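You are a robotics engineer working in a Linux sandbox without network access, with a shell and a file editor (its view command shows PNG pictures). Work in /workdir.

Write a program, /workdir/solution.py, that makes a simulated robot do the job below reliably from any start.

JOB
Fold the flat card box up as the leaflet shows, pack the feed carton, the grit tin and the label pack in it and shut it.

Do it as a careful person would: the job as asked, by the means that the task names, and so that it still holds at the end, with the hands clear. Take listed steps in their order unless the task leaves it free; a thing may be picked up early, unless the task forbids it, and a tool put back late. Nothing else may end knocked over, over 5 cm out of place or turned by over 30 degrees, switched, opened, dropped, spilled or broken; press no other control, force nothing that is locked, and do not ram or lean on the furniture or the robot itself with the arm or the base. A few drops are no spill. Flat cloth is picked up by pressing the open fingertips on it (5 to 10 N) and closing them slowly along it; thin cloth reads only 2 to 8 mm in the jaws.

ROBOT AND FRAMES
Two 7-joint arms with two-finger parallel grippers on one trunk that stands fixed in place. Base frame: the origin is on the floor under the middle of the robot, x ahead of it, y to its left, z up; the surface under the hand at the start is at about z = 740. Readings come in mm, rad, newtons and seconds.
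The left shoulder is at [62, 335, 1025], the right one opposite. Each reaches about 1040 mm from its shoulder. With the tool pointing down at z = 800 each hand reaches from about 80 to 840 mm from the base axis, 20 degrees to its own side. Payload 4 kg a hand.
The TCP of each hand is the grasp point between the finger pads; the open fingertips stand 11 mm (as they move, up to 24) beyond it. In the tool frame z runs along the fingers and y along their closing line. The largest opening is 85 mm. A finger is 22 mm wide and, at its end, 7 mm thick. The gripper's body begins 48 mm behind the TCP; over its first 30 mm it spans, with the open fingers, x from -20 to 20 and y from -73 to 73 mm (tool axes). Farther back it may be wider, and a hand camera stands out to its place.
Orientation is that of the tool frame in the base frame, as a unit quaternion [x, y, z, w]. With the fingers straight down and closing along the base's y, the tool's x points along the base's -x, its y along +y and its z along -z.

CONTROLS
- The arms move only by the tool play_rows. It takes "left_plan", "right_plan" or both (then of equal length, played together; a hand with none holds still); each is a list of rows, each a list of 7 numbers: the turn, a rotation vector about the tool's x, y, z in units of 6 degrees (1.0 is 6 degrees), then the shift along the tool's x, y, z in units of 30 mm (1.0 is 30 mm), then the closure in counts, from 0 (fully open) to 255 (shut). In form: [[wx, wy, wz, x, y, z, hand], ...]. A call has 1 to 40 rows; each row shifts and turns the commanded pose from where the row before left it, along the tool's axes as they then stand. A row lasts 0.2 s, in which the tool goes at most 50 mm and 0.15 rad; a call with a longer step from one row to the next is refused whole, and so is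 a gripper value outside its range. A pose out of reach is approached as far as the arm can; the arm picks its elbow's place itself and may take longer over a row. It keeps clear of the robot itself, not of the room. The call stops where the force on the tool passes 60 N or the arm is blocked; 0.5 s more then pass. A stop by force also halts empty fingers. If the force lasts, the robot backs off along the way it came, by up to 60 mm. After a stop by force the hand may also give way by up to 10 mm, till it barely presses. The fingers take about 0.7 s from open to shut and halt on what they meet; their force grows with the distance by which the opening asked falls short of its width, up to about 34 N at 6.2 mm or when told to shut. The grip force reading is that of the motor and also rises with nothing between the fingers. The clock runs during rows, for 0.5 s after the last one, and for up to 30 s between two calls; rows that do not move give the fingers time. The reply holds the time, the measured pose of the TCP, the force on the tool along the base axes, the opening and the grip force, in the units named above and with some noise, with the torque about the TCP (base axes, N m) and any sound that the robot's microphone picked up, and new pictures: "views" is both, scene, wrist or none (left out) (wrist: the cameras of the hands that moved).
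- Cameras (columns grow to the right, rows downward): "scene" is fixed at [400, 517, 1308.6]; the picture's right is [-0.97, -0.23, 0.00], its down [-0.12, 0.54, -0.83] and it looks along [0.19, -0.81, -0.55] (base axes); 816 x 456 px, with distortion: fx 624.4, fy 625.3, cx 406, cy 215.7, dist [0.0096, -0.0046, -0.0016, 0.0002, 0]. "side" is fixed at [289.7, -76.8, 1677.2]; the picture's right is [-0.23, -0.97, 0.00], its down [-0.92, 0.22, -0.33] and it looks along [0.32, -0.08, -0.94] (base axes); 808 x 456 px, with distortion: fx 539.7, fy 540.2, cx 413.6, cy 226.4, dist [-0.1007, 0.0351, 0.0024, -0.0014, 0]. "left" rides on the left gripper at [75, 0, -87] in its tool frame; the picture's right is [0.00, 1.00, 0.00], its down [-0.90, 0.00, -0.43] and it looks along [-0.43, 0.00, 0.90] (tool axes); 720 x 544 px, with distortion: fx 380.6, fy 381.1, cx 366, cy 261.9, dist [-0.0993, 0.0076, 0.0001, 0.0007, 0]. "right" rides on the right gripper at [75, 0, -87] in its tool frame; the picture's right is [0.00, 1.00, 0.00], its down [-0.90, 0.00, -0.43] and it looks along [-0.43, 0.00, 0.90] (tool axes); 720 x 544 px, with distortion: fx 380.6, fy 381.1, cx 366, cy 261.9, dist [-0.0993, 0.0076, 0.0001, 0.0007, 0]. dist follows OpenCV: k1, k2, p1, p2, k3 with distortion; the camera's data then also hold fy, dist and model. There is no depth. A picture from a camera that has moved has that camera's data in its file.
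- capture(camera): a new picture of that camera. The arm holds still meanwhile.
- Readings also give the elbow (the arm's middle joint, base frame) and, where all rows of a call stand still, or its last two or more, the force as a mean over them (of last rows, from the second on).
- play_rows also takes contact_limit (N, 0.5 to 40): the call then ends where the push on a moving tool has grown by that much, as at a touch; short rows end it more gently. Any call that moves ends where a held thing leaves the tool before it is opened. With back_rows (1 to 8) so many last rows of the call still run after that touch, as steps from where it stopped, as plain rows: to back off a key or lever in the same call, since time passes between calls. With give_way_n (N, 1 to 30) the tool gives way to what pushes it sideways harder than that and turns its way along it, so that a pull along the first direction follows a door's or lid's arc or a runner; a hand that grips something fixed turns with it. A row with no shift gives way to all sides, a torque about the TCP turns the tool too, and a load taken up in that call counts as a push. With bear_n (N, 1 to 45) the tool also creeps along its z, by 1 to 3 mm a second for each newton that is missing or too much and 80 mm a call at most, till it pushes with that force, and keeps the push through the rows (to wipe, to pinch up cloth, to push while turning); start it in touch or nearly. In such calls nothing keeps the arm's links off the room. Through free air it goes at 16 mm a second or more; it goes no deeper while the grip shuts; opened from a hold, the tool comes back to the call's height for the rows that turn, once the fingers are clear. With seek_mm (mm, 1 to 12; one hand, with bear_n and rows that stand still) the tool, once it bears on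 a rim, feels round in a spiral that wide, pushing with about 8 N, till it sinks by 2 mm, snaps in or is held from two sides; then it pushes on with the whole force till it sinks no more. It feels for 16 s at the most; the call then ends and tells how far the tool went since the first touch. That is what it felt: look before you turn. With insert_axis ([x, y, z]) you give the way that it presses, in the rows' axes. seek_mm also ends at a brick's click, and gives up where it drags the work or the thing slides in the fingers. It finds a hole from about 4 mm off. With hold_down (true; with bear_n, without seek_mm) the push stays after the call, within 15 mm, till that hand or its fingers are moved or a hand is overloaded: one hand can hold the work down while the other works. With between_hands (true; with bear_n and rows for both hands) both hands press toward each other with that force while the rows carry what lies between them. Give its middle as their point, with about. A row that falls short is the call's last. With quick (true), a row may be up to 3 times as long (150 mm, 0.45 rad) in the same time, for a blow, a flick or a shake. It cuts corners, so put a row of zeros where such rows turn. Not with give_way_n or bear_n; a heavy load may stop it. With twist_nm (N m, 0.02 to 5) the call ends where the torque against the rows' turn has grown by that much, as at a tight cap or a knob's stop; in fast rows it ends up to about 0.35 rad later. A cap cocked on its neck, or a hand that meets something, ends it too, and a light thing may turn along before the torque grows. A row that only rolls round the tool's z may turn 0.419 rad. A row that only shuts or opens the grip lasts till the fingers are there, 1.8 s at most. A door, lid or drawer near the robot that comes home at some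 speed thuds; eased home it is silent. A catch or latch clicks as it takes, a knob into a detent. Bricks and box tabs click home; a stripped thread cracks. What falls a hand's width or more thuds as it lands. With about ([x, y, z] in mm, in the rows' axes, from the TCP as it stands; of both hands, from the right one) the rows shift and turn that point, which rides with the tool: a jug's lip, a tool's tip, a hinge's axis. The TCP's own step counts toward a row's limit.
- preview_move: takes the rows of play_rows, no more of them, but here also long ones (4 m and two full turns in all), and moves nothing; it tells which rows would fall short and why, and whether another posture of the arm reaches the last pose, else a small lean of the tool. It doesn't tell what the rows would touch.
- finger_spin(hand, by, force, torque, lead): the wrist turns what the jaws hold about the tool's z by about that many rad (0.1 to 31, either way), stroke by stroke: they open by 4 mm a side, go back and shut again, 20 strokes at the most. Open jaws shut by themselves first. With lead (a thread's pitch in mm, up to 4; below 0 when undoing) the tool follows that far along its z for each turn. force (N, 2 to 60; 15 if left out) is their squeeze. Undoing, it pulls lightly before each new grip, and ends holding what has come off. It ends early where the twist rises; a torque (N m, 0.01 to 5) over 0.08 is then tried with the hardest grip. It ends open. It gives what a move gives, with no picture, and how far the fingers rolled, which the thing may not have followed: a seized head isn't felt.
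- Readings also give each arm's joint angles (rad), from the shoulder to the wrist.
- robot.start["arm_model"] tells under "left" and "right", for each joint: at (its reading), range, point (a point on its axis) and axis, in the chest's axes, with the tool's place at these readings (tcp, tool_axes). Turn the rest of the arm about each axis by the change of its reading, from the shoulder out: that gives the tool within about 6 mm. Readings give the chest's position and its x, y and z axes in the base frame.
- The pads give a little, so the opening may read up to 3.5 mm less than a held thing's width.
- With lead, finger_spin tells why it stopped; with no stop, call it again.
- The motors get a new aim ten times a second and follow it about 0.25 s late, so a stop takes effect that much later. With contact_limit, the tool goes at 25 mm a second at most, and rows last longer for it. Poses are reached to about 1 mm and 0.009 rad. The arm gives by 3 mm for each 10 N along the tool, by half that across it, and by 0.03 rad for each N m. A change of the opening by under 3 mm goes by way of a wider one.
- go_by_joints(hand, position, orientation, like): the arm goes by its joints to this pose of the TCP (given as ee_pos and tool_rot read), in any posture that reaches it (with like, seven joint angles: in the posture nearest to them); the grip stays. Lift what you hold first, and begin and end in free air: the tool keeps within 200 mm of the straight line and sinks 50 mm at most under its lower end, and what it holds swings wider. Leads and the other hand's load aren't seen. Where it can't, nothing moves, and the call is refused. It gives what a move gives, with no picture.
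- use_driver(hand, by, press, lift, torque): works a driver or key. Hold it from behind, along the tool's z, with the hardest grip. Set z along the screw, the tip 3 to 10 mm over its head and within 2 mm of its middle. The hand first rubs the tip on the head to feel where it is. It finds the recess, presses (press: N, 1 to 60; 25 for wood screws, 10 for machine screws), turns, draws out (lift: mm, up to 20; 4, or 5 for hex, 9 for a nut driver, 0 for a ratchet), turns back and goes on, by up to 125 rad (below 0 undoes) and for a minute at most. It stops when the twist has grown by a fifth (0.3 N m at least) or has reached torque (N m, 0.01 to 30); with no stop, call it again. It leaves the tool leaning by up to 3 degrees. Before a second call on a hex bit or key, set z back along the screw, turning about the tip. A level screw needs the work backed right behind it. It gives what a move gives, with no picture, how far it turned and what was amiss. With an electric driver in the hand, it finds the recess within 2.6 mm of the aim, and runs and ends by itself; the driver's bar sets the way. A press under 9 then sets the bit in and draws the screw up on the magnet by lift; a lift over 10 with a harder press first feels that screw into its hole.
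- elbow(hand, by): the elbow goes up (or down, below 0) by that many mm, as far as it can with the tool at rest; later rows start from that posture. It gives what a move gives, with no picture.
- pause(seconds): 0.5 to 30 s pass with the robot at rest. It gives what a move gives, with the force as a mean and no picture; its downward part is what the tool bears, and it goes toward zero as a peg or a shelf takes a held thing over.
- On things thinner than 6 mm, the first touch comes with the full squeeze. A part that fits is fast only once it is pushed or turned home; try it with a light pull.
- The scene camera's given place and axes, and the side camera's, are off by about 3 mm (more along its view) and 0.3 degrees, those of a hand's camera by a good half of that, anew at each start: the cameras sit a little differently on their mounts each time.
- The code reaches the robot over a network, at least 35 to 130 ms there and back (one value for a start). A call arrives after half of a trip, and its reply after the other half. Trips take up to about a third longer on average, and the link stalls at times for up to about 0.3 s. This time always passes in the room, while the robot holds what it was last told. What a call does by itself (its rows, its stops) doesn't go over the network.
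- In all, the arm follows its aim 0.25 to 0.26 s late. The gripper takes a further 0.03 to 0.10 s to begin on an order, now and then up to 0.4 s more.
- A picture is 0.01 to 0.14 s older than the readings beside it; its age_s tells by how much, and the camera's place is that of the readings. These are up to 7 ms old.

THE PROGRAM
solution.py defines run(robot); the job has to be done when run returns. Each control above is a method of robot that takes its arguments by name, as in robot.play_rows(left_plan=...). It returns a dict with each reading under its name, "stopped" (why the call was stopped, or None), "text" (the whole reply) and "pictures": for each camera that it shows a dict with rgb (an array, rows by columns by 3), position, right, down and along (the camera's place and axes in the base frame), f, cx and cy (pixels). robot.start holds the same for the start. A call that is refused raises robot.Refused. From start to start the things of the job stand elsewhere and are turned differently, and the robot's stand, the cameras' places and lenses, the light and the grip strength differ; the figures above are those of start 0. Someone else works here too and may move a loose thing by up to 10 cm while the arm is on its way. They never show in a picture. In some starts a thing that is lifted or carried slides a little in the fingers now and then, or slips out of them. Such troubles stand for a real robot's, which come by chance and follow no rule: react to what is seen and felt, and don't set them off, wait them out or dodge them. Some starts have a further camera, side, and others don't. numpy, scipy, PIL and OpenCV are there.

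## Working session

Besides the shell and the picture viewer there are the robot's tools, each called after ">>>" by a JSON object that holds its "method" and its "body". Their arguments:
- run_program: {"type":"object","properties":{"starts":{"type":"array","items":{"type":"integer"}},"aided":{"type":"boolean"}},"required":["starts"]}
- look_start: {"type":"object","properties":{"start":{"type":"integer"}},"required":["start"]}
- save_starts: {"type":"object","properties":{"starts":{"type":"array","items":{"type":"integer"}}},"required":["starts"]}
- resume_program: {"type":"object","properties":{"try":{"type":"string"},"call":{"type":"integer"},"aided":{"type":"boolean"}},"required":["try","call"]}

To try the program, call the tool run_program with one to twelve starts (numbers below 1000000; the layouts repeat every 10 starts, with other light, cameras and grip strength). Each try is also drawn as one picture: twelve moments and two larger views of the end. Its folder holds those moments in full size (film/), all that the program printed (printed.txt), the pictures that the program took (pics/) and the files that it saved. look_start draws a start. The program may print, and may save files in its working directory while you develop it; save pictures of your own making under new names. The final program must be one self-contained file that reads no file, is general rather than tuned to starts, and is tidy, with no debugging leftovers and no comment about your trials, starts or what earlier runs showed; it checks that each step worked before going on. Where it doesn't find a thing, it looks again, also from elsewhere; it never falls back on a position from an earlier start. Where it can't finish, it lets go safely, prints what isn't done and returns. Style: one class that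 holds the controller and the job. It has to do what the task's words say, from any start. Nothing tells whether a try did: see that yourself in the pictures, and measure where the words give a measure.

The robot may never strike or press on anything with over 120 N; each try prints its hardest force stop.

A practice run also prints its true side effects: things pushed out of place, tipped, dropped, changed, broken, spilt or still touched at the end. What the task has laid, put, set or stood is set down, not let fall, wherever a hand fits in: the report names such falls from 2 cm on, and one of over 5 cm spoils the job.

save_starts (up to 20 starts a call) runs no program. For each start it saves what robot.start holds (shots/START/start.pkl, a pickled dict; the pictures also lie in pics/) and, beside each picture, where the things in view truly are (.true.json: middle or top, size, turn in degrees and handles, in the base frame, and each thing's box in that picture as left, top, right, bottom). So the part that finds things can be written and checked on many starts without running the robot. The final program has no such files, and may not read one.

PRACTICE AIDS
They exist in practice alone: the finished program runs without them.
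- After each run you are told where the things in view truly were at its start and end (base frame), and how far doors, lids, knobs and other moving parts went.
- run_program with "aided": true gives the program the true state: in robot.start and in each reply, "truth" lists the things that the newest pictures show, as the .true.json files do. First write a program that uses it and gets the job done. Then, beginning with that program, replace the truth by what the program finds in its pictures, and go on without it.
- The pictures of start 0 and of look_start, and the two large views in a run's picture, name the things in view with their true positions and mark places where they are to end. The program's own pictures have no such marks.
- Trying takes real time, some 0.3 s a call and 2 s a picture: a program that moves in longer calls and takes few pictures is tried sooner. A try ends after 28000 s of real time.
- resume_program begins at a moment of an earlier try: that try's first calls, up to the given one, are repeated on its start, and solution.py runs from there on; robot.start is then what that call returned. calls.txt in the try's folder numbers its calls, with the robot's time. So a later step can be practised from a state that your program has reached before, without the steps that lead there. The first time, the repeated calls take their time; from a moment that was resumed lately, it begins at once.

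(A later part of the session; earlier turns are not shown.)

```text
truly, parts that move: flat card box right back ear turns from 90 (shut) to 0 (open) degrees: 0 at the start, -20.2 to 172 on the way, 89.8 at the end; flat card box right lid wing turns from 90 (shut) to 0 (open) degrees: 0 at the start, 0 to 163.8 on the way, 93.9 at the end; flat card box right side turns from 90 (shut) to 0 (open) degrees: -0 at the start, -0 to 143.3 on the way, 89.2 at the end; flat card box back wall turns from 90 (shut) to 0 (open) degrees: -0 at the start, -1.1 to 90.6 on the way, 87.4 at the end; flat card box lid turns from 90 (shut) to 0 (open) degrees: 0 at the start, -0.5 to 91.9 on the way, 91.9 at the end; flat card box right front ear turns from 90 (shut) to 0 (open) degrees: -0 at the start, -20.2 to 149.6 on the way, 89.6 at the end; flat card box lid flap turns from 90 (shut) to 0 (open) degrees: 0 at the start, -5.2 to 118.9 on the way, 87.6 at the end; flat card box inner wall turns from 90 (shut) to 0 (open) degrees: 0 at the start, 0 to 145 on the way, 100.5 at the end
The box is folded, packed and shut.

start 123: the program ran to its end; ended at 749 s after 332 calls; force stops 0; side effects: none; picture: runs/068_start123/film.png
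truly, at the start (base frame, mm): flat card box middle [645.0, -249.0, 741.0], turned -176.0 degrees; feed carton middle [709.0, 132.0, 749.0], turned 33.0 degrees; flat card box inside top [645.0, -250.0, 743.0], turned -176.0 degrees; grit tin middle [650.0, 24.0, 749.0], turned 1.0 degrees; label pack middle [797.0, -161.0, 749.0], turned 92.0 degrees; flat card box right back ear middle [545.0, -351.0, 741.0], turned to 0.0 degrees (shut 90.0, open 0.0); flat card box right side middle [539.0, -255.0, 741.0], turned to -0.0 degrees (shut 90.0, open 0.0); flat card box back wall middle [651.0, -345.0, 741.0], turned to -0.0 degrees (shut 90.0, open 0.0); flat card box right lid wing middle [562.0, -445.0, 741.0], turned to 0.0 degrees (shut 90.0, open 0.0); flat card box right front ear middle [533.0, -158.0, 741.0], turned to -0.0 degrees (shut 90.0, open 0.0); flat card box lid middle [657.0, -436.0, 741.0], turned to 0.0 degrees (shut 90.0, open 0.0); flat card box front wall middle [639.0, -153.0, 741.0], turned to -0.0 degrees (shut 90.0, open 0.0); flat card box inner wall middle [636.0, -97.0, 741.0], turned to 0.0 degrees (shut 90.0, open 0.0); flat card box left back ear middle [757.0, -338.0, 741.0], turned to 0.0 degrees (shut 90.0, open 0.0); flat card box wall top middle [637.0, -125.0, 741.0], turned to -0.0 degrees (shut 90.0, open 0.0); flat card box left side middle [751.0, -242.0, 741.0], turned to -0.0 degrees (shut 90.0, open 0.0)
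truly, at the end (base frame, mm): flat card box middle [534.0, -151.0, 741.0], turned -169.0 degrees; flat card box inside top [534.0, -153.0, 743.0], turned -169.0 degrees; grit tin middle [570.0, -125.0, 752.0], turned 2.0 degrees; label pack middle [539.0, -181.0, 752.0], turned 11.0 degrees; flat card box wall top middle [521.0, -84.0, 791.0], turned to 77.5 degrees (shut 90.0, open 0.0); flat card box right front ear middle [469.0, -94.0, 766.0], turned to 89.6 degrees (shut 90.0, open 0.0); flat card box front wall middle [520.0, -81.0, 766.0], turned to 89.6 degrees (shut 90.0, open 0.0); flat card box inner wall middle [522.0, -88.0, 768.0], turned to 101.5 degrees (shut 90.0, open 0.0); flat card box lid flap middle [523.0, -92.0, 768.0], turned to 86.4 degrees (shut 90.0, open 0.0); flat card box left front ear middle [573.0, -74.0, 766.0], turned to 89.6 degrees (shut 90.0, open 0.0); flat card box right lid wing middle [460.0, -170.0, 771.0], turned to 93.0 degrees (shut 90.0, open 0.0); flat card box lid middle [536.0, -158.0, 789.0], turned to 93.4 degrees (shut 90.0, open 0.0); flat card box right side middle [454.0, -167.0, 766.0], turned to 89.3 degrees (shut 90.0, open 0.0); flat card box right back ear middle [494.0, -229.0, 766.0], turned to 89.4 degrees (shut 90.0, open 0.0); flat card box back wall middle [548.0, -223.0, 766.0], turned to 87.5 degrees (shut 90.0, open 0.0); flat card box left lid wing middle [610.0, -141.0, 771.0], turned to 91.2 degrees (shut 90.0, open 0.0)
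truly, parts that move: flat card box right back ear turns from 90 (shut) to 0 (open) degrees: 0 at the start, -20.9 to 172 on the way, 89.4 at the end; flat card box right side turns from 90 (shut) to 0 (open) degrees: -0 at the start, -0 to 143.6 on the way, 89.3 at the end; flat card box back wall turns from 90 (shut) to 0 (open) degrees: -0 at the start, -0.6 to 90.7 on the way, 87.5 at the end; flat card box right lid wing turns from 90 (shut) to 0 (open) degrees: 0 at the start, 0 to 162.7 on the way, 93 at the end; flat card box right front ear turns from 90 (shut) to 0 (open) degrees: -0 at the start, -21 to 150.6 on the way, 89.6 at the end; flat card box lid turns from 90 (shut) to 0 (open) degrees: 0 at the start, -0.2 to 93.4 on the way, 93.4 at the end; flat card box front wall turns from 90 (shut) to 0 (open) degrees: -0 at the start, -0.2 to 91.1 on the way, 89.6 at the end; flat card box inner wall turns from 90 (shut) to 0 (open) degrees: 0 at the start, 0 to 147.7 on the way, 101.5 at the end
The box is folded, packed and shut.

start 124: the program ran to its end; ended at 700 s after 315 calls; force stops 0; side effects: none; picture: runs/068_start124/film.png
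truly, at the start (base frame, mm): flat card box middle [608.0, -63.0, 741.0], turned 13.0 degrees; feed carton middle [746.0, 172.0, 749.0], turned 88.0 degrees; flat card box inside top [608.0, -62.0, 743.0], turned 13.0 degrees; grit tin middle [782.0, -36.0, 749.0], turned -80.0 degrees; label pack middle [676.0, -314.0, 749.0], turned -167.0 degrees; flat card box lid flap middle [547.0, 203.0, 741.0], turned to 0.0 degrees (shut 90.0, open 0.0); flat card box lid middle [566.0, 119.0, 741.0], turned to -0.0 degrees (shut 90.0, open 0.0); flat card box left lid wing middle [473.0, 101.0, 741.0], turned to 0.0 degrees (shut 90.0, open 0.0); flat card box right lid wing middle [659.0, 144.0, 741.0], turned to 0.0 degrees (shut 90.0, open 0.0); flat card box back wall middle [587.0, 30.0, 741.0], turned to -0.0 degrees (shut 90.0, open 0.0); red tray middle [540.0, 415.0, 760.0], turned -90.0 degrees; flat card box left back ear middle [484.0, 6.0, 741.0], turned to 0.0 degrees (shut 90.0, open 0.0); flat card box left front ear middle [527.0, -182.0, 741.0], turned to -0.0 degrees (shut 90.0, open 0.0); flat card box left side middle [505.0, -87.0, 741.0], turned to -0.0 degrees (shut 90.0, open 0.0); flat card box right back ear middle [690.0, 54.0, 741.0], turned to 0.0 degrees (shut 90.0, open 0.0); flat card box front wall middle [630.0, -157.0, 741.0], turned to -0.0 degrees (shut 90.0, open 0.0)
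truly, at the end (base frame, mm): flat card box middle [540.0, -89.0, 741.0], turned 0.0 degrees; feed carton middle [514.0, -117.0, 752.0], turned 0.0 degrees; flat card box inside top [540.0, -87.0, 743.0], turned 0.0 degrees; grit tin middle [583.0, -109.0, 752.0], turned -99.0 degrees; label pack middle [541.0, -59.0, 752.0], turned -180.0 degrees; flat card box wall top middle [540.0, -157.0, 791.0], turned to 78.8 degrees (shut 90.0, open 0.0); flat card box left front ear middle [488.0, -157.0, 766.0], turned to 89.6 degrees (shut 90.0, open 0.0); flat card box front wall middle [540.0, -160.0, 766.0], turned to 89.5 degrees (shut 90.0, open 0.0); flat card box lid flap middle [540.0, -149.0, 771.0], turned to 87.3 degrees (shut 90.0, open 0.0); flat card box inner wall middle [540.0, -153.0, 768.0], turned to 100.3 degrees (shut 90.0, open 0.0); flat card box right front ear middle [593.0, -157.0, 766.0], turned to 89.6 degrees (shut 90.0, open 0.0); flat card box left lid wing middle [465.0, -85.0, 772.0], turned to 93.8 degrees (shut 90.0, open 0.0); flat card box lid middle [540.0, -82.0, 791.0], turned to 92.4 degrees (shut 90.0, open 0.0); flat card box left side middle [459.0, -89.0, 766.0], turned to 89.2 degrees (shut 90.0, open 0.0); flat card box left back ear middle [486.0, -20.0, 766.0], turned to 89.7 degrees (shut 90.0, open 0.0); flat card box back wall middle [540.0, -16.0, 766.0], turned to 87.5 degrees (shut 90.0, open 0.0)
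truly, parts that move: flat card box lid flap turns from 90 (shut) to 0 (open) degrees: 0 at the start, -4.6 to 116.4 on the way, 87.3 at the end; flat card box lid turns from 90 (shut) to 0 (open) degrees: -0 at the start, -0.3 to 92.4 on the way, 92.4 at the end; flat card box left lid wing turns from 90 (shut) to 0 (open) degrees: 0 at the start, 0 to 164 on the way, 93.8 at the end; flat card box right lid wing turns from 90 (shut) to 0 (open) degrees: 0 at the start, 0 to 160.2 on the way, 91.5 at the end; flat card box back wall turns from 90 (shut) to 0 (open) degrees: -0 at the start, -0.8 to 90.6 on the way, 87.5 at the end; flat card box left back ear turns from 90 (shut) to 0 (open) degrees: 0 at the start, -19.2 to 171.1 on the way, 89.7 at the end; flat card box left front ear turns from 90 (shut) to 0 (open) degrees: -0 at the start, -19.3 to 149.6 on the way, 89.6 at the end; flat card box left side turns from 90 (shut) to 0 (open) degrees: -0 at the start, -0 to 143 on the way, 89.2 at the end
The box is folded, packed and shut.

start 125: the program ran to its end; ended at 725 s after 315 calls; force stops 0; side effects: none; picture: runs/068_start125/film.png
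truly, at the start (base frame, mm): flat card box middle [512.0, -74.0, 741.0], turned -18.0 degrees; feed carton middle [727.0, 192.0, 749.0], turned 67.0 degrees; flat card box inside top [513.0, -72.0, 743.0], turned -18.0 degrees; grit tin middle [739.0, 83.0, 749.0], turned -93.0 degrees; label pack middle [630.0, -259.0, 749.0], turned -81.0 degrees; flat card box left lid wing middle [482.0, 137.0, 741.0], turned to 0.0 degrees (shut 90.0, open 0.0); flat card box lid flap middle [599.0, 186.0, 741.0], turned to 0.0 degrees (shut 90.0, open 0.0); flat card box lid middle [571.0, 104.0, 741.0], turned to -0.0 degrees (shut 90.0, open 0.0); flat card box left back ear middle [442.0, 51.0, 741.0], turned to 0.0 degrees (shut 90.0, open 0.0); flat card box back wall middle [543.0, 18.0, 741.0], turned to -0.0 degrees (shut 90.0, open 0.0); flat card box right lid wing middle [663.0, 77.0, 741.0], turned to 0.0 degrees (shut 90.0, open 0.0); flat card box inner wall middle [464.0, -218.0, 741.0], turned to 0.0 degrees (shut 90.0, open 0.0); red tray middle [490.0, 415.0, 760.0], turned -90.0 degrees; flat card box wall top middle [473.0, -191.0, 741.0], turned to -0.0 degrees (shut 90.0, open 0.0); flat card box front wall middle [482.0, -165.0, 741.0], turned to -0.0 degrees (shut 90.0, open 0.0); flat card box right back ear middle [643.0, -16.0, 741.0], turned to 0.0 degrees (shut 90.0, open 0.0)
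truly, at the end (base frame, mm): flat card box middle [525.0, -72.0, 741.0], turned 0.0 degrees; feed carton middle [497.0, -99.0, 752.0], turned 0.0 degrees; flat card box inside top [525.0, -70.0, 743.0], turned 0.0 degrees; grit tin middle [567.0, -92.0, 752.0], turned -96.0 degrees; label pack middle [525.0, -43.0, 752.0], turned 0.0 degrees; flat card box wall top middle [525.0, -140.0, 791.0], turned to 78.6 degrees (shut 90.0, open 0.0); flat card box left front ear middle [472.0, -140.0, 766.0], turned to 89.6 degrees (shut 90.0, open 0.0); flat card box front wall middle [525.0, -144.0, 766.0], turned to 89.5 degrees (shut 90.0, open 0.0); flat card box inner wall middle [525.0, -137.0, 768.0], turned to 100.4 degrees (shut 90.0, open 0.0); flat card box lid flap middle [525.0, -132.0, 770.0], turned to 87.0 degrees (shut 90.0, open 0.0); flat card box right front ear middle [577.0, -140.0, 766.0], turned to 89.6 degrees (shut 90.0, open 0.0); flat card box lid middle [525.0, -65.0, 790.0], turned to 92.7 degrees (shut 90.0, open 0.0); flat card box left lid wing middle [449.0, -67.0, 772.0], turned to 93.0 degrees (shut 90.0, open 0.0); flat card box left side middle [443.0, -72.0, 766.0], turned to 89.2 degrees (shut 90.0, open 0.0); flat card box left back ear middle [471.0, -3.0, 766.0], turned to 89.7 degrees (shut 90.0, open 0.0); flat card box back wall middle [525.0, 1.0, 766.0], turned to 87.5 degrees (shut 90.0, open 0.0)
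truly, parts that move: flat card box left lid wing turns from 90 (shut) to 0 (open) degrees: 0 at the start, 0 to 162.2 on the way, 93 at the end; flat card box lid flap turns from 90 (shut) to 0 (open) degrees: 0 at the start, -5.2 to 122.9 on the way, 87 at the end; flat card box lid turns from 90 (shut) to 0 (open) degrees: -0 at the start, -0.3 to 92.7 on the way, 92.7 at the end; flat card box left back ear turns from 90 (shut) to 0 (open) degrees: 0 at the start, -20.1 to 172 on the way, 89.7 at the end; flat card box back wall turns from 90 (shut) to 0 (open) degrees: -0 at the start, -0.8 to 90.7 on the way, 87.5 at the end; flat card box right lid wing turns from 90 (shut) to 0 (open) degrees: 0 at the start, 0 to 162.8 on the way, 92.9 at the end; flat card box inner wall turns from 90 (shut) to 0 (open) degrees: 0 at the start, 0 to 141.9 on the way, 100.4 at the end; flat card box wall top turns from 90 (shut) to 0 (open) degrees: -0 at the start, -0 to 80.3 on the way, 78.6 at the end
The box is folded, packed and shut.

start 126: the program ran to its end; ended at 776 s after 351 calls; force stops 0; side effects: none; picture: runs/068_start126/film.png
truly, at the start (base frame, mm): flat card box middle [601.0, 90.0, 741.0], turned 172.0 degrees; feed carton middle [792.0, 202.0, 749.0], turned -114.0 degrees; flat card box inside top [601.0, 88.0, 743.0], turned 172.0 degrees; grit tin middle [810.0, -68.0, 749.0], turned -93.0 degrees; label pack middle [732.0, -230.0, 749.0], turned -55.0 degrees; flat card box right front ear middle [511.0, 202.0, 741.0], turned to -0.0 degrees (shut 90.0, open 0.0); flat card box right side middle [496.0, 105.0, 741.0], turned to -0.0 degrees (shut 90.0, open 0.0); flat card box front wall middle [615.0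, 185.0, 741.0], turned to -0.0 degrees (shut 90.0, open 0.0); flat card box wall top middle [620.0, 212.0, 741.0], turned to -0.0 degrees (shut 90.0, open 0.0); flat card box inner wall middle [624.0, 240.0, 741.0], turned to 0.0 degrees (shut 90.0, open 0.0); flat card box right lid wing middle [479.0, -85.0, 741.0], turned to 0.0 degrees (shut 90.0, open 0.0); flat card box right back ear middle [483.0, 10.0, 741.0], turned to 0.0 degrees (shut 90.0, open 0.0); flat card box lid flap middle [561.0, -181.0, 741.0], turned to 0.0 degrees (shut 90.0, open 0.0); flat card box lid middle [574.0, -96.0, 741.0], turned to 0.0 degrees (shut 90.0, open 0.0); flat card box back wall middle [587.0, -6.0, 741.0], turned to -0.0 degrees (shut 90.0, open 0.0); flat card box left front ear middle [720.0, 171.0, 741.0], turned to -0.0 degrees (shut 90.0, open 0.0)
truly, at the end (base frame, mm): flat card box middle [498.0, 23.0, 741.0], turned -163.0 degrees; feed carton middle [465.0, 40.0, 752.0], turned -163.0 degrees; flat card box inside top [499.0, 21.0, 743.0], turned -163.0 degrees; grit tin middle [533.0, 54.0, 752.0], turned -90.0 degrees; label pack middle [509.0, -6.0, 752.0], turned 17.0 degrees; flat card box wall top middle [478.0, 89.0, 791.0], turned to 78.7 degrees (shut 90.0, open 0.0); flat card box right front ear middle [428.0, 73.0, 766.0], turned to 89.6 degrees (shut 90.0, open 0.0); flat card box front wall middle [477.0, 92.0, 766.0], turned to 89.5 degrees (shut 90.0, open 0.0); flat card box lid flap middle [481.0, 81.0, 771.0], turned to 87.4 degrees (shut 90.0, open 0.0); flat card box inner wall middle [479.0, 85.0, 768.0], turned to 100.3 degrees (shut 90.0, open 0.0); flat card box left front ear middle [528.0, 104.0, 766.0], turned to 89.6 degrees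 (shut 90.0, open 0.0); flat card box right lid wing middle [427.0, -3.0, 772.0], turned to 93.2 degrees (shut 90.0, open 0.0); flat card box lid middle [500.0, 16.0, 791.0], turned to 92.2 degrees (shut 90.0, open 0.0); flat card box right side middle [420.0, -1.0, 766.0], turned to 89.2 degrees (shut 90.0, open 0.0); flat card box right back ear middle [467.0, -58.0, 766.0], turned to 89.5 degrees (shut 90.0, open 0.0); flat card box back wall middle [520.0, -46.0, 766.0], turned to 87.4 degrees (shut 90.0, open 0.0)
truly, parts that move: flat card box right front ear turns from 90 (shut) to 0 (open) degrees: -0 at the start, -19.3 to 151.6 on the way, 89.6 at the end; flat card box right side turns from 90 (shut) to 0 (open) degrees: -0 at the start, -0 to 143 on the way, 89.2 at the end; flat card box front wall turns from 90 (shut) to 0 (open) degrees: -0 at the start, -0.2 to 91.4 on the way, 89.5 at the end; flat card box wall top turns from 90 (shut) to 0 (open) degrees: -0 at the start, -0 to 80.5 on the way, 78.7 at the end; flat card box inner wall turns from 90 (shut) to 0 (open) degrees: 0 at the start, 0 to 149 on the way, 100.3 at the end; flat card box right lid wing turns from 90 (shut) to 0 (open) degrees: 0 at the start, 0 to 162.6 on the way, 93.2 at the end; flat card box right back ear turns from 90 (shut) to 0 (open) degrees: 0 at the start, -19.3 to 172 on the way, 89.5 at the end; flat card box lid flap turns from 90 (shut) to 0 (open) degrees: 0 at the start, -4.8 to 116.3 on the way, 87.4 at the end
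The box is folded, packed and shut.

start 127: the program ran to its end; ended at 726 s after 327 calls; force stops 0; side effects: none; picture: runs/068_start127/film.png
truly, at the start (base frame, mm): flat card box middle [576.0, -68.0, 741.0], turned 175.0 degrees; feed carton middle [691.0, 177.0, 749.0], turned 178.0 degrees; flat card box inside top [575.0, -70.0, 743.0], turned 175.0 degrees; grit tin middle [774.0, -88.0, 749.0], turned -1.0 degrees; label pack middle [791.0, 111.0, 749.0], turned 71.0 degrees; flat card box right lid wing middle [463.0, -249.0, 741.0], turned to 0.0 degrees (shut 90.0, open 0.0); flat card box right back ear middle [461.0, -153.0, 741.0], turned to 0.0 degrees (shut 90.0, open 0.0); flat card box lid middle [558.0, -254.0, 741.0], turned to 0.0 degrees (shut 90.0, open 0.0); flat card box back wall middle [567.0, -164.0, 741.0], turned to -0.0 degrees (shut 90.0, open 0.0); flat card box lid flap middle [550.0, -340.0, 741.0], turned to 0.0 degrees (shut 90.0, open 0.0); flat card box right side middle [470.0, -58.0, 741.0], turned to -0.0 degrees (shut 90.0, open 0.0); flat card box left lid wing middle [653.0, -266.0, 741.0], turned to 0.0 degrees (shut 90.0, open 0.0); flat card box left back ear middle [672.0, -173.0, 741.0], turned to 0.0 degrees (shut 90.0, open 0.0); flat card box left side middle [681.0, -78.0, 741.0], turned to -0.0 degrees (shut 90.0, open 0.0); flat card box right front ear middle [479.0, 39.0, 741.0], turned to -0.0 degrees (shut 90.0, open 0.0); flat card box front wall middle [584.0, 28.0, 741.0], turned to -0.0 degrees (shut 90.0, open 0.0)
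truly, at the end (base frame, mm): flat card box middle [541.0, -74.0, 741.0], turned -170.0 degrees; feed carton middle [508.0, -52.0, 752.0], turned -169.0 degrees; flat card box inside top [542.0, -75.0, 743.0], turned -170.0 degrees; grit tin middle [581.0, -51.0, 752.0], turned -2.0 degrees; label pack middle [547.0, -101.0, 752.0], turned 10.0 degrees; flat card box wall top middle [529.0, -6.0, 791.0], turned to 78.3 degrees (shut 90.0, open 0.0); flat card box right front ear middle [477.0, -16.0, 766.0], turned to 89.6 degrees (shut 90.0, open 0.0); flat card box front wall middle [528.0, -3.0, 766.0], turned to 89.5 degrees (shut 90.0, open 0.0); flat card box lid flap middle [530.0, -15.0, 771.0], turned to 87.4 degrees (shut 90.0, open 0.0); flat card box inner wall middle [530.0, -10.0, 768.0], turned to 100.7 degrees (shut 90.0, open 0.0); flat card box left front ear middle [581.0, 3.0, 766.0], turned to 89.6 degrees (shut 90.0, open 0.0); flat card box right lid wing middle [468.0, -91.0, 772.0], turned to 94.9 degrees (shut 90.0, open 0.0); flat card box lid middle [543.0, -81.0, 791.0], turned to 92.3 degrees (shut 90.0, open 0.0); flat card box right side middle [461.0, -89.0, 766.0], turned to 89.2 degrees (shut 90.0, open 0.0); flat card box right back ear middle [500.0, -151.0, 766.0], turned to 89.4 degrees (shut 90.0, open 0.0); flat card box back wall middle [555.0, -145.0, 766.0], turned to 87.4 degrees (shut 90.0, open 0.0)
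truly, parts that move: flat card box right lid wing turns from 90 (shut) to 0 (open) degrees: 0 at the start, 0 to 166.1 on the way, 94.9 at the end; flat card box right back ear turns from 90 (shut) to 0 (open) degrees: 0 at the start, -18.8 to 172 on the way, 89.4 at the end; flat card box lid turns from 90 (shut) to 0 (open) degrees: 0 at the start, -0.2 to 92.3 on the way, 92.3 at the end; flat card box back wall turns from 90 (shut) to 0 (open) degrees: -0 at the start, -0.9 to 90.6 on the way, 87.4 at the end; flat card box lid flap turns from 90 (shut) to 0 (open) degrees: 0 at the start, -5.8 to 118.5 on the way, 87.4 at the end; flat card box right side turns from 90 (shut) to 0 (open) degrees: -0 at the start, -0 to 142.8 on the way, 89.2 at the end; flat card box left lid wing turns from 90 (shut) to 0 (open) degrees: 0 at the start, 0 to 161.3 on the way, 92.1 at the end; flat card box left back ear turns from 90 (shut) to 0 (open) degrees: 0 at the start, -7.1 to 172 on the way, 89.6 at the end
The box is folded, packed and shut.

start 128: the program ran to its end; ended at 710 s after 324 calls; force stops 0; side effects: none; picture: runs/068_start128/film.png
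truly, at the start (base frame, mm): flat card box middle [543.0, -9.0, 741.0], turned 179.0 degrees; feed carton middle [729.0, 120.0, 749.0], turned 158.0 degrees; flat card box inside top [543.0, -11.0, 743.0], turned 179.0 degrees; grit tin middle [748.0, 40.0, 749.0], turned 23.0 degrees; label pack middle [741.0, -60.0, 749.0], turned 75.0 degrees; flat card box lid middle [540.0, -197.0, 741.0], turned to 0.0 degrees (shut 90.0, open 0.0); flat card box right lid wing middle [444.0, -198.0, 741.0], turned to 0.0 degrees (shut 90.0, open 0.0); flat card box back wall middle [541.0, -106.0, 741.0], turned to -0.0 degrees (shut 90.0, open 0.0); flat card box lid flap middle [539.0, -283.0, 741.0], turned to 0.0 degrees (shut 90.0, open 0.0); flat card box right back ear middle [435.0, -103.0, 741.0], turned to 0.0 degrees (shut 90.0, open 0.0); flat card box inner wall middle [545.0, 142.0, 741.0], turned to 0.0 degrees (shut 90.0, open 0.0); flat card box left lid wing middle [635.0, -201.0, 741.0], turned to 0.0 degrees (shut 90.0, open 0.0); flat card box wall top middle [545.0, 115.0, 741.0], turned to -0.0 degrees (shut 90.0, open 0.0); flat card box left back ear middle [647.0, -107.0, 741.0], turned to 0.0 degrees (shut 90.0, open 0.0); flat card box right front ear middle [438.0, 90.0, 741.0], turned to -0.0 degrees (shut 90.0, open 0.0); flat card box front wall middle [544.0, 87.0, 741.0], turned to -0.0 degrees (shut 90.0, open 0.0)
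truly, at the end (base frame, mm): flat card box middle [543.0, -1.0, 741.0], turned 178.0 degrees; feed carton middle [516.0, 26.0, 752.0], turned 178.0 degrees; flat card box inside top [543.0, -3.0, 743.0], turned 178.0 degrees; grit tin middle [586.0, 18.0, 752.0], turned 50.0 degrees; label pack middle [541.0, -30.0, 752.0], turned -2.0 degrees; flat card box wall top middle [546.0, 67.0, 791.0], turned to 79.6 degrees (shut 90.0, open 0.0); flat card box right front ear middle [494.0, 69.0, 766.0], turned to 89.6 degrees (shut 90.0, open 0.0); flat card box front wall middle [546.0, 70.0, 766.0], turned to 89.5 degrees (shut 90.0, open 0.0); flat card box lid flap middle [546.0, 59.0, 771.0], turned to 87.4 degrees (shut 90.0, open 0.0); flat card box inner wall middle [546.0, 63.0, 768.0], turned to 99.4 degrees (shut 90.0, open 0.0); flat card box left front ear middle [599.0, 65.0, 766.0], turned to 89.6 degrees (shut 90.0, open 0.0); flat card box right lid wing middle [468.0, -2.0, 772.0], turned to 93.9 degrees (shut 90.0, open 0.0); flat card box lid middle [543.0, -8.0, 791.0], turned to 92.2 degrees (shut 90.0, open 0.0); flat card box right side middle [462.0, 2.0, 766.0], turned to 89.2 degrees (shut 90.0, open 0.0); flat card box right back ear middle [487.0, -68.0, 766.0], turned to 89.7 degrees (shut 90.0, open 0.0); flat card box back wall middle [541.0, -74.0, 766.0], turned to 87.4 degrees (shut 90.0, open 0.0)
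truly, parts that move: flat card box lid turns from 90 (shut) to 0 (open) degrees: 0 at the start, -0.2 to 92.2 on the way, 92.2 at the end; flat card box right lid wing turns from 90 (shut) to 0 (open) degrees: 0 at the start, 0 to 163.6 on the way, 93.9 at the end; flat card box back wall turns from 90 (shut) to 0 (open) degrees: -0 at the start, -0.9 to 90.6 on the way, 87.4 at the end; flat card box lid flap turns from 90 (shut) to 0 (open) degrees: 0 at the start, -5.5 to 120.2 on the way, 87.4 at the end; flat card box right back ear turns from 90 (shut) to 0 (open) degrees: 0 at the start, -19.3 to 172 on the way, 89.7 at the end; flat card box inner wall turns from 90 (shut) to 0 (open) degrees: 0 at the start, 0 to 145.7 on the way, 99.4 at the end; flat card box left lid wing turns from 90 (shut) to 0 (open) degrees: 0 at the start, 0 to 162.4 on the way, 92.9 at the end; flat card box wall top turns from 90 (shut) to 0 (open) degrees: -0 at the start, -0 to 80.7 on the way, 79.6 at the end
The box is folded, packed and shut.

start 129: the program ran to its end; ended at 700 s after 320 calls; force stops 0; side effects: none; picture: runs/068_start129/film.png
truly, at the start (base frame, mm): flat card box middle [470.0, 14.0, 741.0], turned -179.0 degrees; feed carton middle [697.0, 65.0, 749.0], turned 150.0 degrees; flat card box inside top [470.0, 12.0, 743.0], turned -179.0 degrees; grit tin middle [661.0, -39.0, 749.0], turned -87.0 degrees; label pack middle [702.0, -180.0, 749.0], turned -69.0 degrees; flat card box inner wall middle [466.0, 165.0, 741.0], turned to 0.0 degrees (shut 90.0, open 0.0); flat card box wall top middle [467.0, 138.0, 741.0], turned to -0.0 degrees (shut 90.0, open 0.0); flat card box left front ear middle [573.0,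 114.0, 741.0], turned to -0.0 degrees (shut 90.0, open 0.0); flat card box front wall middle [467.0, 110.0, 741.0], turned to -0.0 degrees (shut 90.0, open 0.0); flat card box lid flap middle [476.0, -260.0, 741.0], turned to 0.0 degrees (shut 90.0, open 0.0); flat card box left side middle [576.0, 16.0, 741.0], turned to -0.0 degrees (shut 90.0, open 0.0); flat card box lid middle [474.0, -173.0, 741.0], turned to 0.0 degrees (shut 90.0, open 0.0); flat card box right front ear middle [361.0, 109.0, 741.0], turned to -0.0 degrees (shut 90.0, open 0.0); flat card box left lid wing middle [570.0, -174.0, 741.0], turned to 0.0 degrees (shut 90.0, open 0.0); flat card box right lid wing middle [379.0, -179.0, 741.0], turned to 0.0 degrees (shut 90.0, open 0.0); flat card box back wall middle [472.0, -83.0, 741.0], turned to -0.0 degrees (shut 90.0, open 0.0)
truly, at the end (base frame, mm): flat card box middle [553.0, -11.0, 741.0], turned 168.0 degrees; feed carton middle [531.0, 21.0, 752.0], turned 168.0 degrees; flat card box inside top [553.0, -12.0, 743.0], turned 168.0 degrees; grit tin middle [598.0, 0.0, 752.0], turned -82.0 degrees; label pack middle [547.0, -41.0, 752.0], turned -13.0 degrees; flat card box wall top middle [568.0, 56.0, 791.0], turned to 78.3 degrees (shut 90.0, open 0.0); flat card box right front ear middle [516.0, 67.0, 766.0], turned to 89.6 degrees (shut 90.0, open 0.0); flat card box front wall middle [568.0, 60.0, 766.0], turned to 89.5 degrees (shut 90.0, open 0.0); flat card box inner wall middle [567.0, 53.0, 768.0], turned to 100.7 degrees (shut 90.0, open 0.0); flat card box lid flap middle [566.0, 48.0, 770.0], turned to 86.9 degrees (shut 90.0, open 0.0); flat card box left front ear middle [619.0, 45.0, 766.0], turned to 89.6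 degrees (shut 90.0, open 0.0); flat card box right lid wing middle [478.0, 1.0, 772.0], turned to 92.1 degrees (shut 90.0, open 0.0); flat card box right side middle [473.0, 6.0, 766.0], turned to 89.2 degrees (shut 90.0, open 0.0); flat card box lid middle [552.0, -18.0, 790.0], turned to 92.8 degrees (shut 90.0, open 0.0); flat card box right back ear middle [486.0, -66.0, 766.0], turned to 89.4 degrees (shut 90.0, open 0.0); flat card box back wall middle [538.0, -82.0, 766.0], turned to 87.5 degrees (shut 90.0, open 0.0)
truly, parts that move: flat card box inner wall turns from 90 (shut) to 0 (open) degrees: 0 at the start, 0 to 143.7 on the way, 100.7 at the end; flat card box wall top turns from 90 (shut) to 0 (open) degrees: -0 at the start, -0 to 80.4 on the way, 78.3 at the end; flat card box left front ear turns from 90 (shut) to 0 (open) degrees: -0 at the start, -9.5 to 150.3 on the way, 89.6 at the end; flat card box front wall turns from 90 (shut) to 0 (open) degrees: -0 at the start, -0.1 to 90.6 on the way, 89.5 at the end; flat card box lid flap turns from 90 (shut) to 0 (open) degrees: 0 at the start, -4.2 to 120 on the way, 86.9 at the end; flat card box left side turns from 90 (shut) to 0 (open) degrees: -0 at the start, -0 to 139.1 on the way, 89.2 at the end; flat card box lid turns from 90 (shut) to 0 (open) degrees: 0 at the start, -0.2 to 92.8 on the way, 92.8 at the end; flat card box right front ear turns from 90 (shut) to 0 (open) degrees: -0 at the start, -20.2 to 149.8 on the way, 89.6 at the end
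The box is folded, packed and shut.
```

```bash
cd /workdir; python3 - <<'E'
import glob,cv2,numpy as np
rows=[]
for s in range(120,130):
    fs=[f for f in sorted(glob.glob(f'runs/068_start{s}/pics/*.png')) if '/000_' not in f]
    ims=[]
    for f in (fs[-2],fs[-1]):
        im=cv2.imread(f)[0:340,100:620]; im=cv2.resize(im,(390,255),interpolation=cv2.INTER_AREA); cv2.putText(im,f"{s} {f.split('/')[-1][:-4]}",(4,14),0,0.5,(0,0,255),1); ims.append(im)
    rows.append(np.hstack(ims))
cv2.imwrite('/tmp/a.png',np.vstack([np.hstack(rows[i:i+2]) for i in range(0,10,2)]))
print([f.split('/')[-1] for f in sorted(glob.glob('runs/068_start123/pics/*.png'))[-8:]])
E
```

```text
['322_right.png', '324_right.png', '331_right.png', '336_left.png', '337_left.png', '341_right.png', '353_right.png', '375_left.png']
```

View /tmp/a.png

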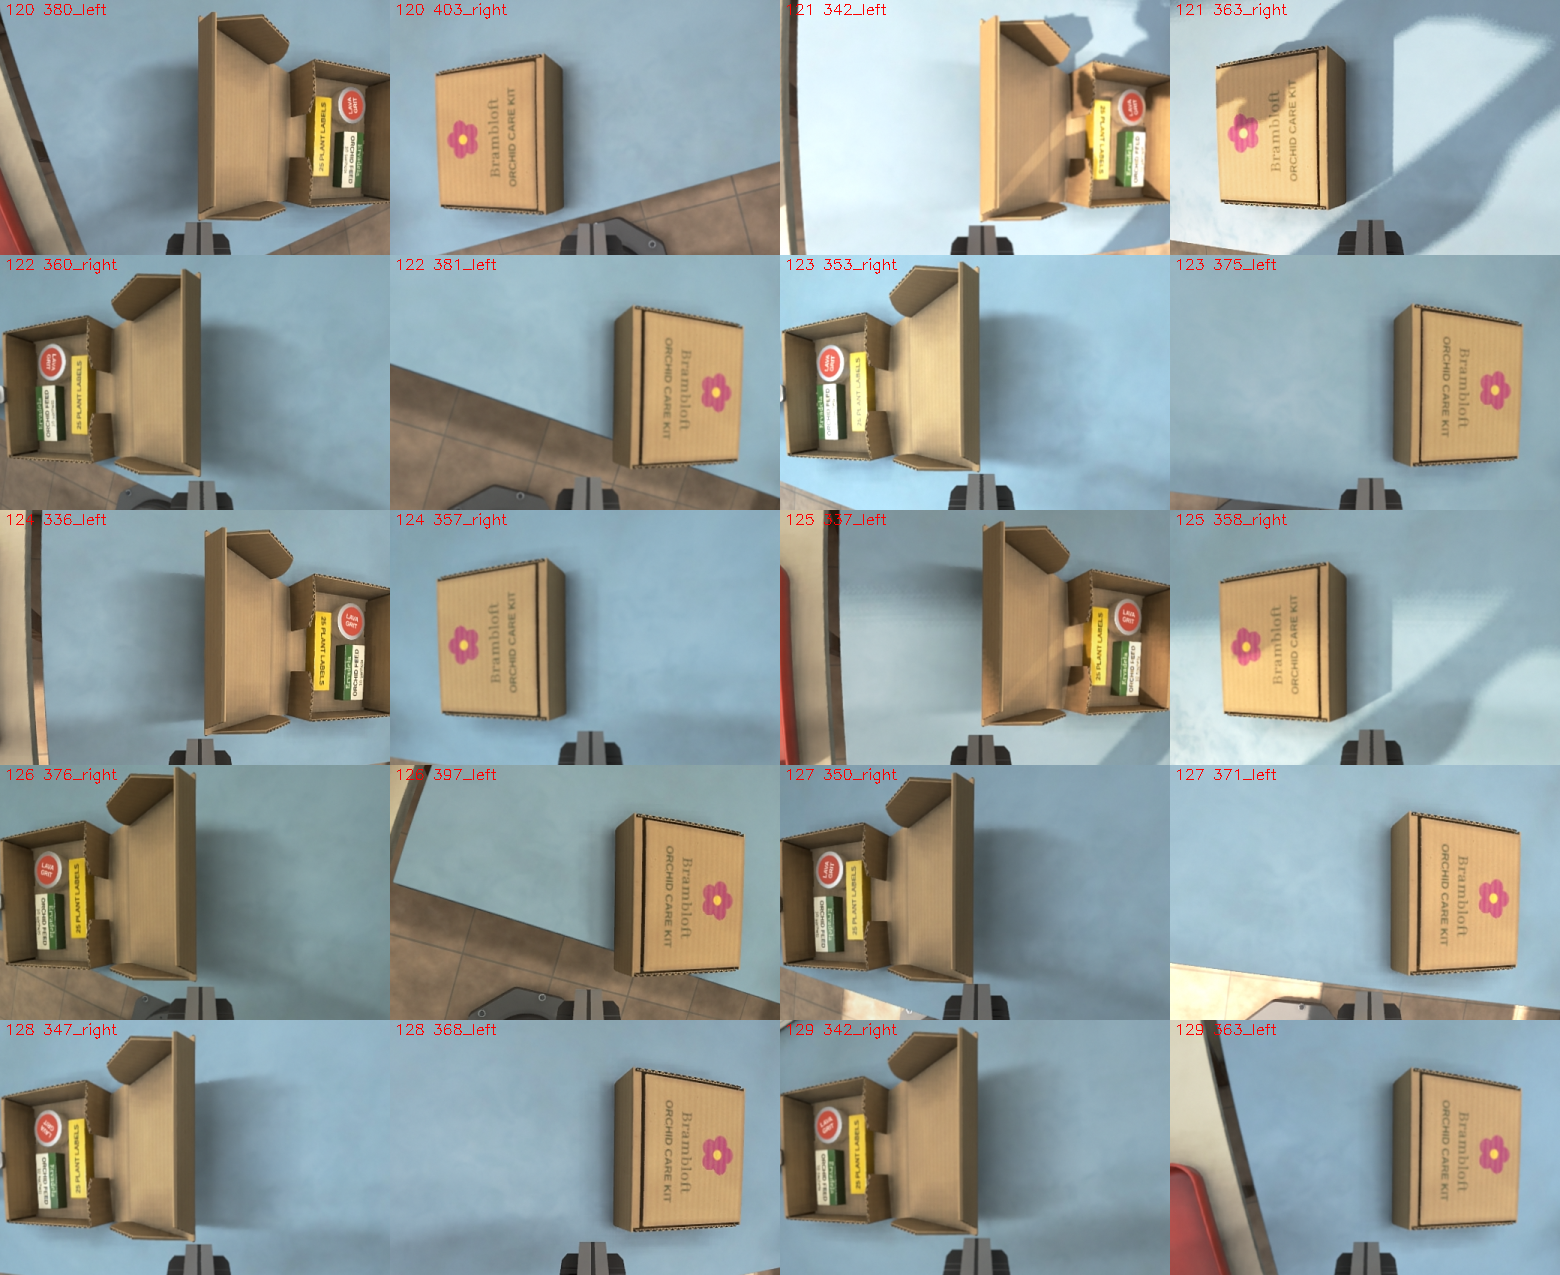

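View /workdir/runs/068_start123/film.png

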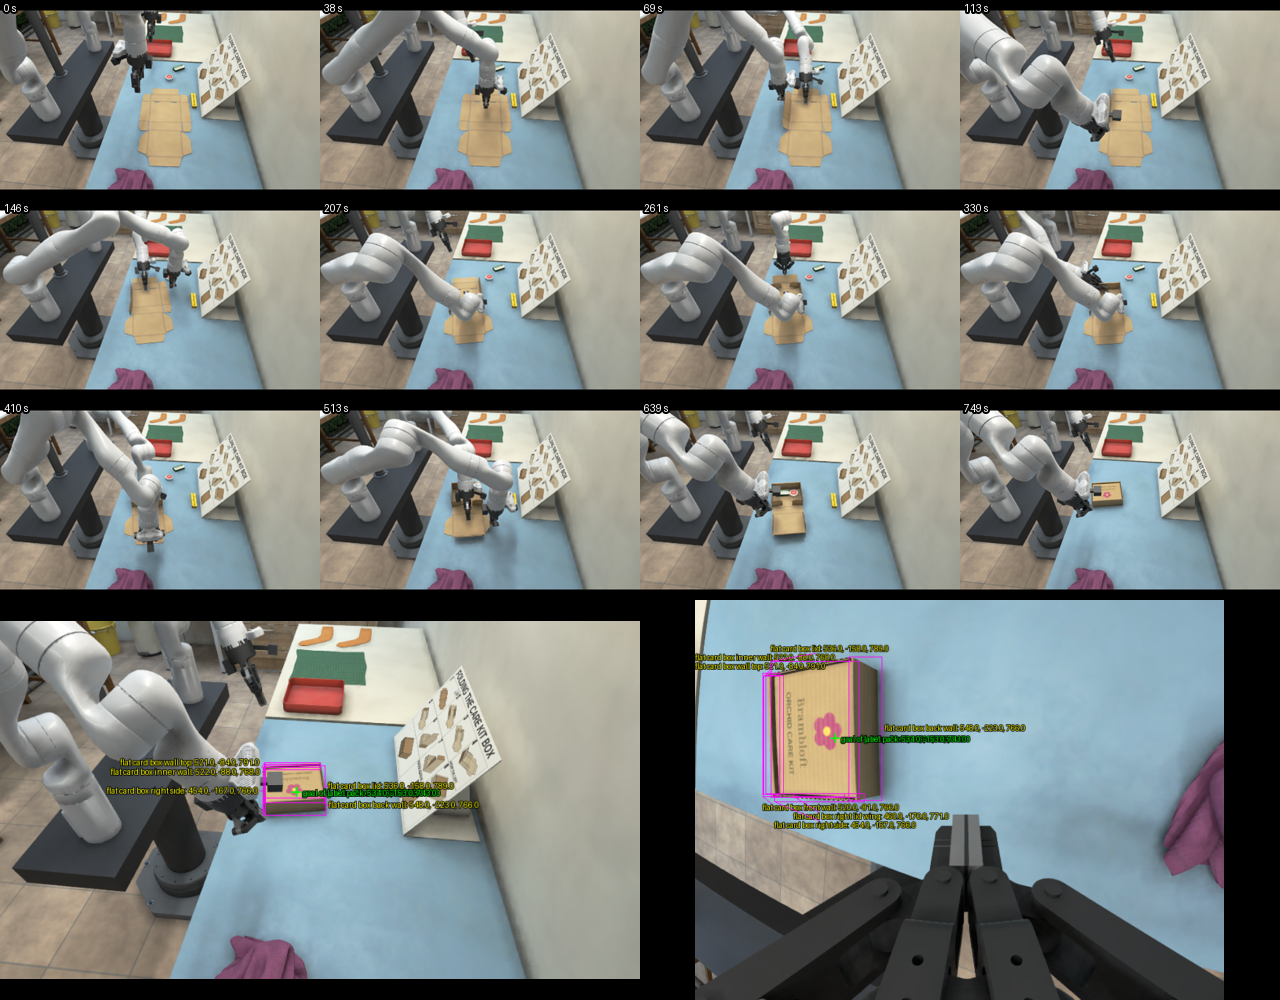

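```bash
cd /workdir; cmp solution.py runs/068_start129/solution.py && echo same; tail -5 solution.py; grep -c "^class " solution.py; grep -n -i "harness\|debug\|trial\|start [0-9]" solution.py
```

```text
same
        print("Not done: " + "; ".join(step[0] for step in steps) if steps else "The box is folded, packed and shut.")


def run(robot):
    BoxPacker(robot).run()
2
```

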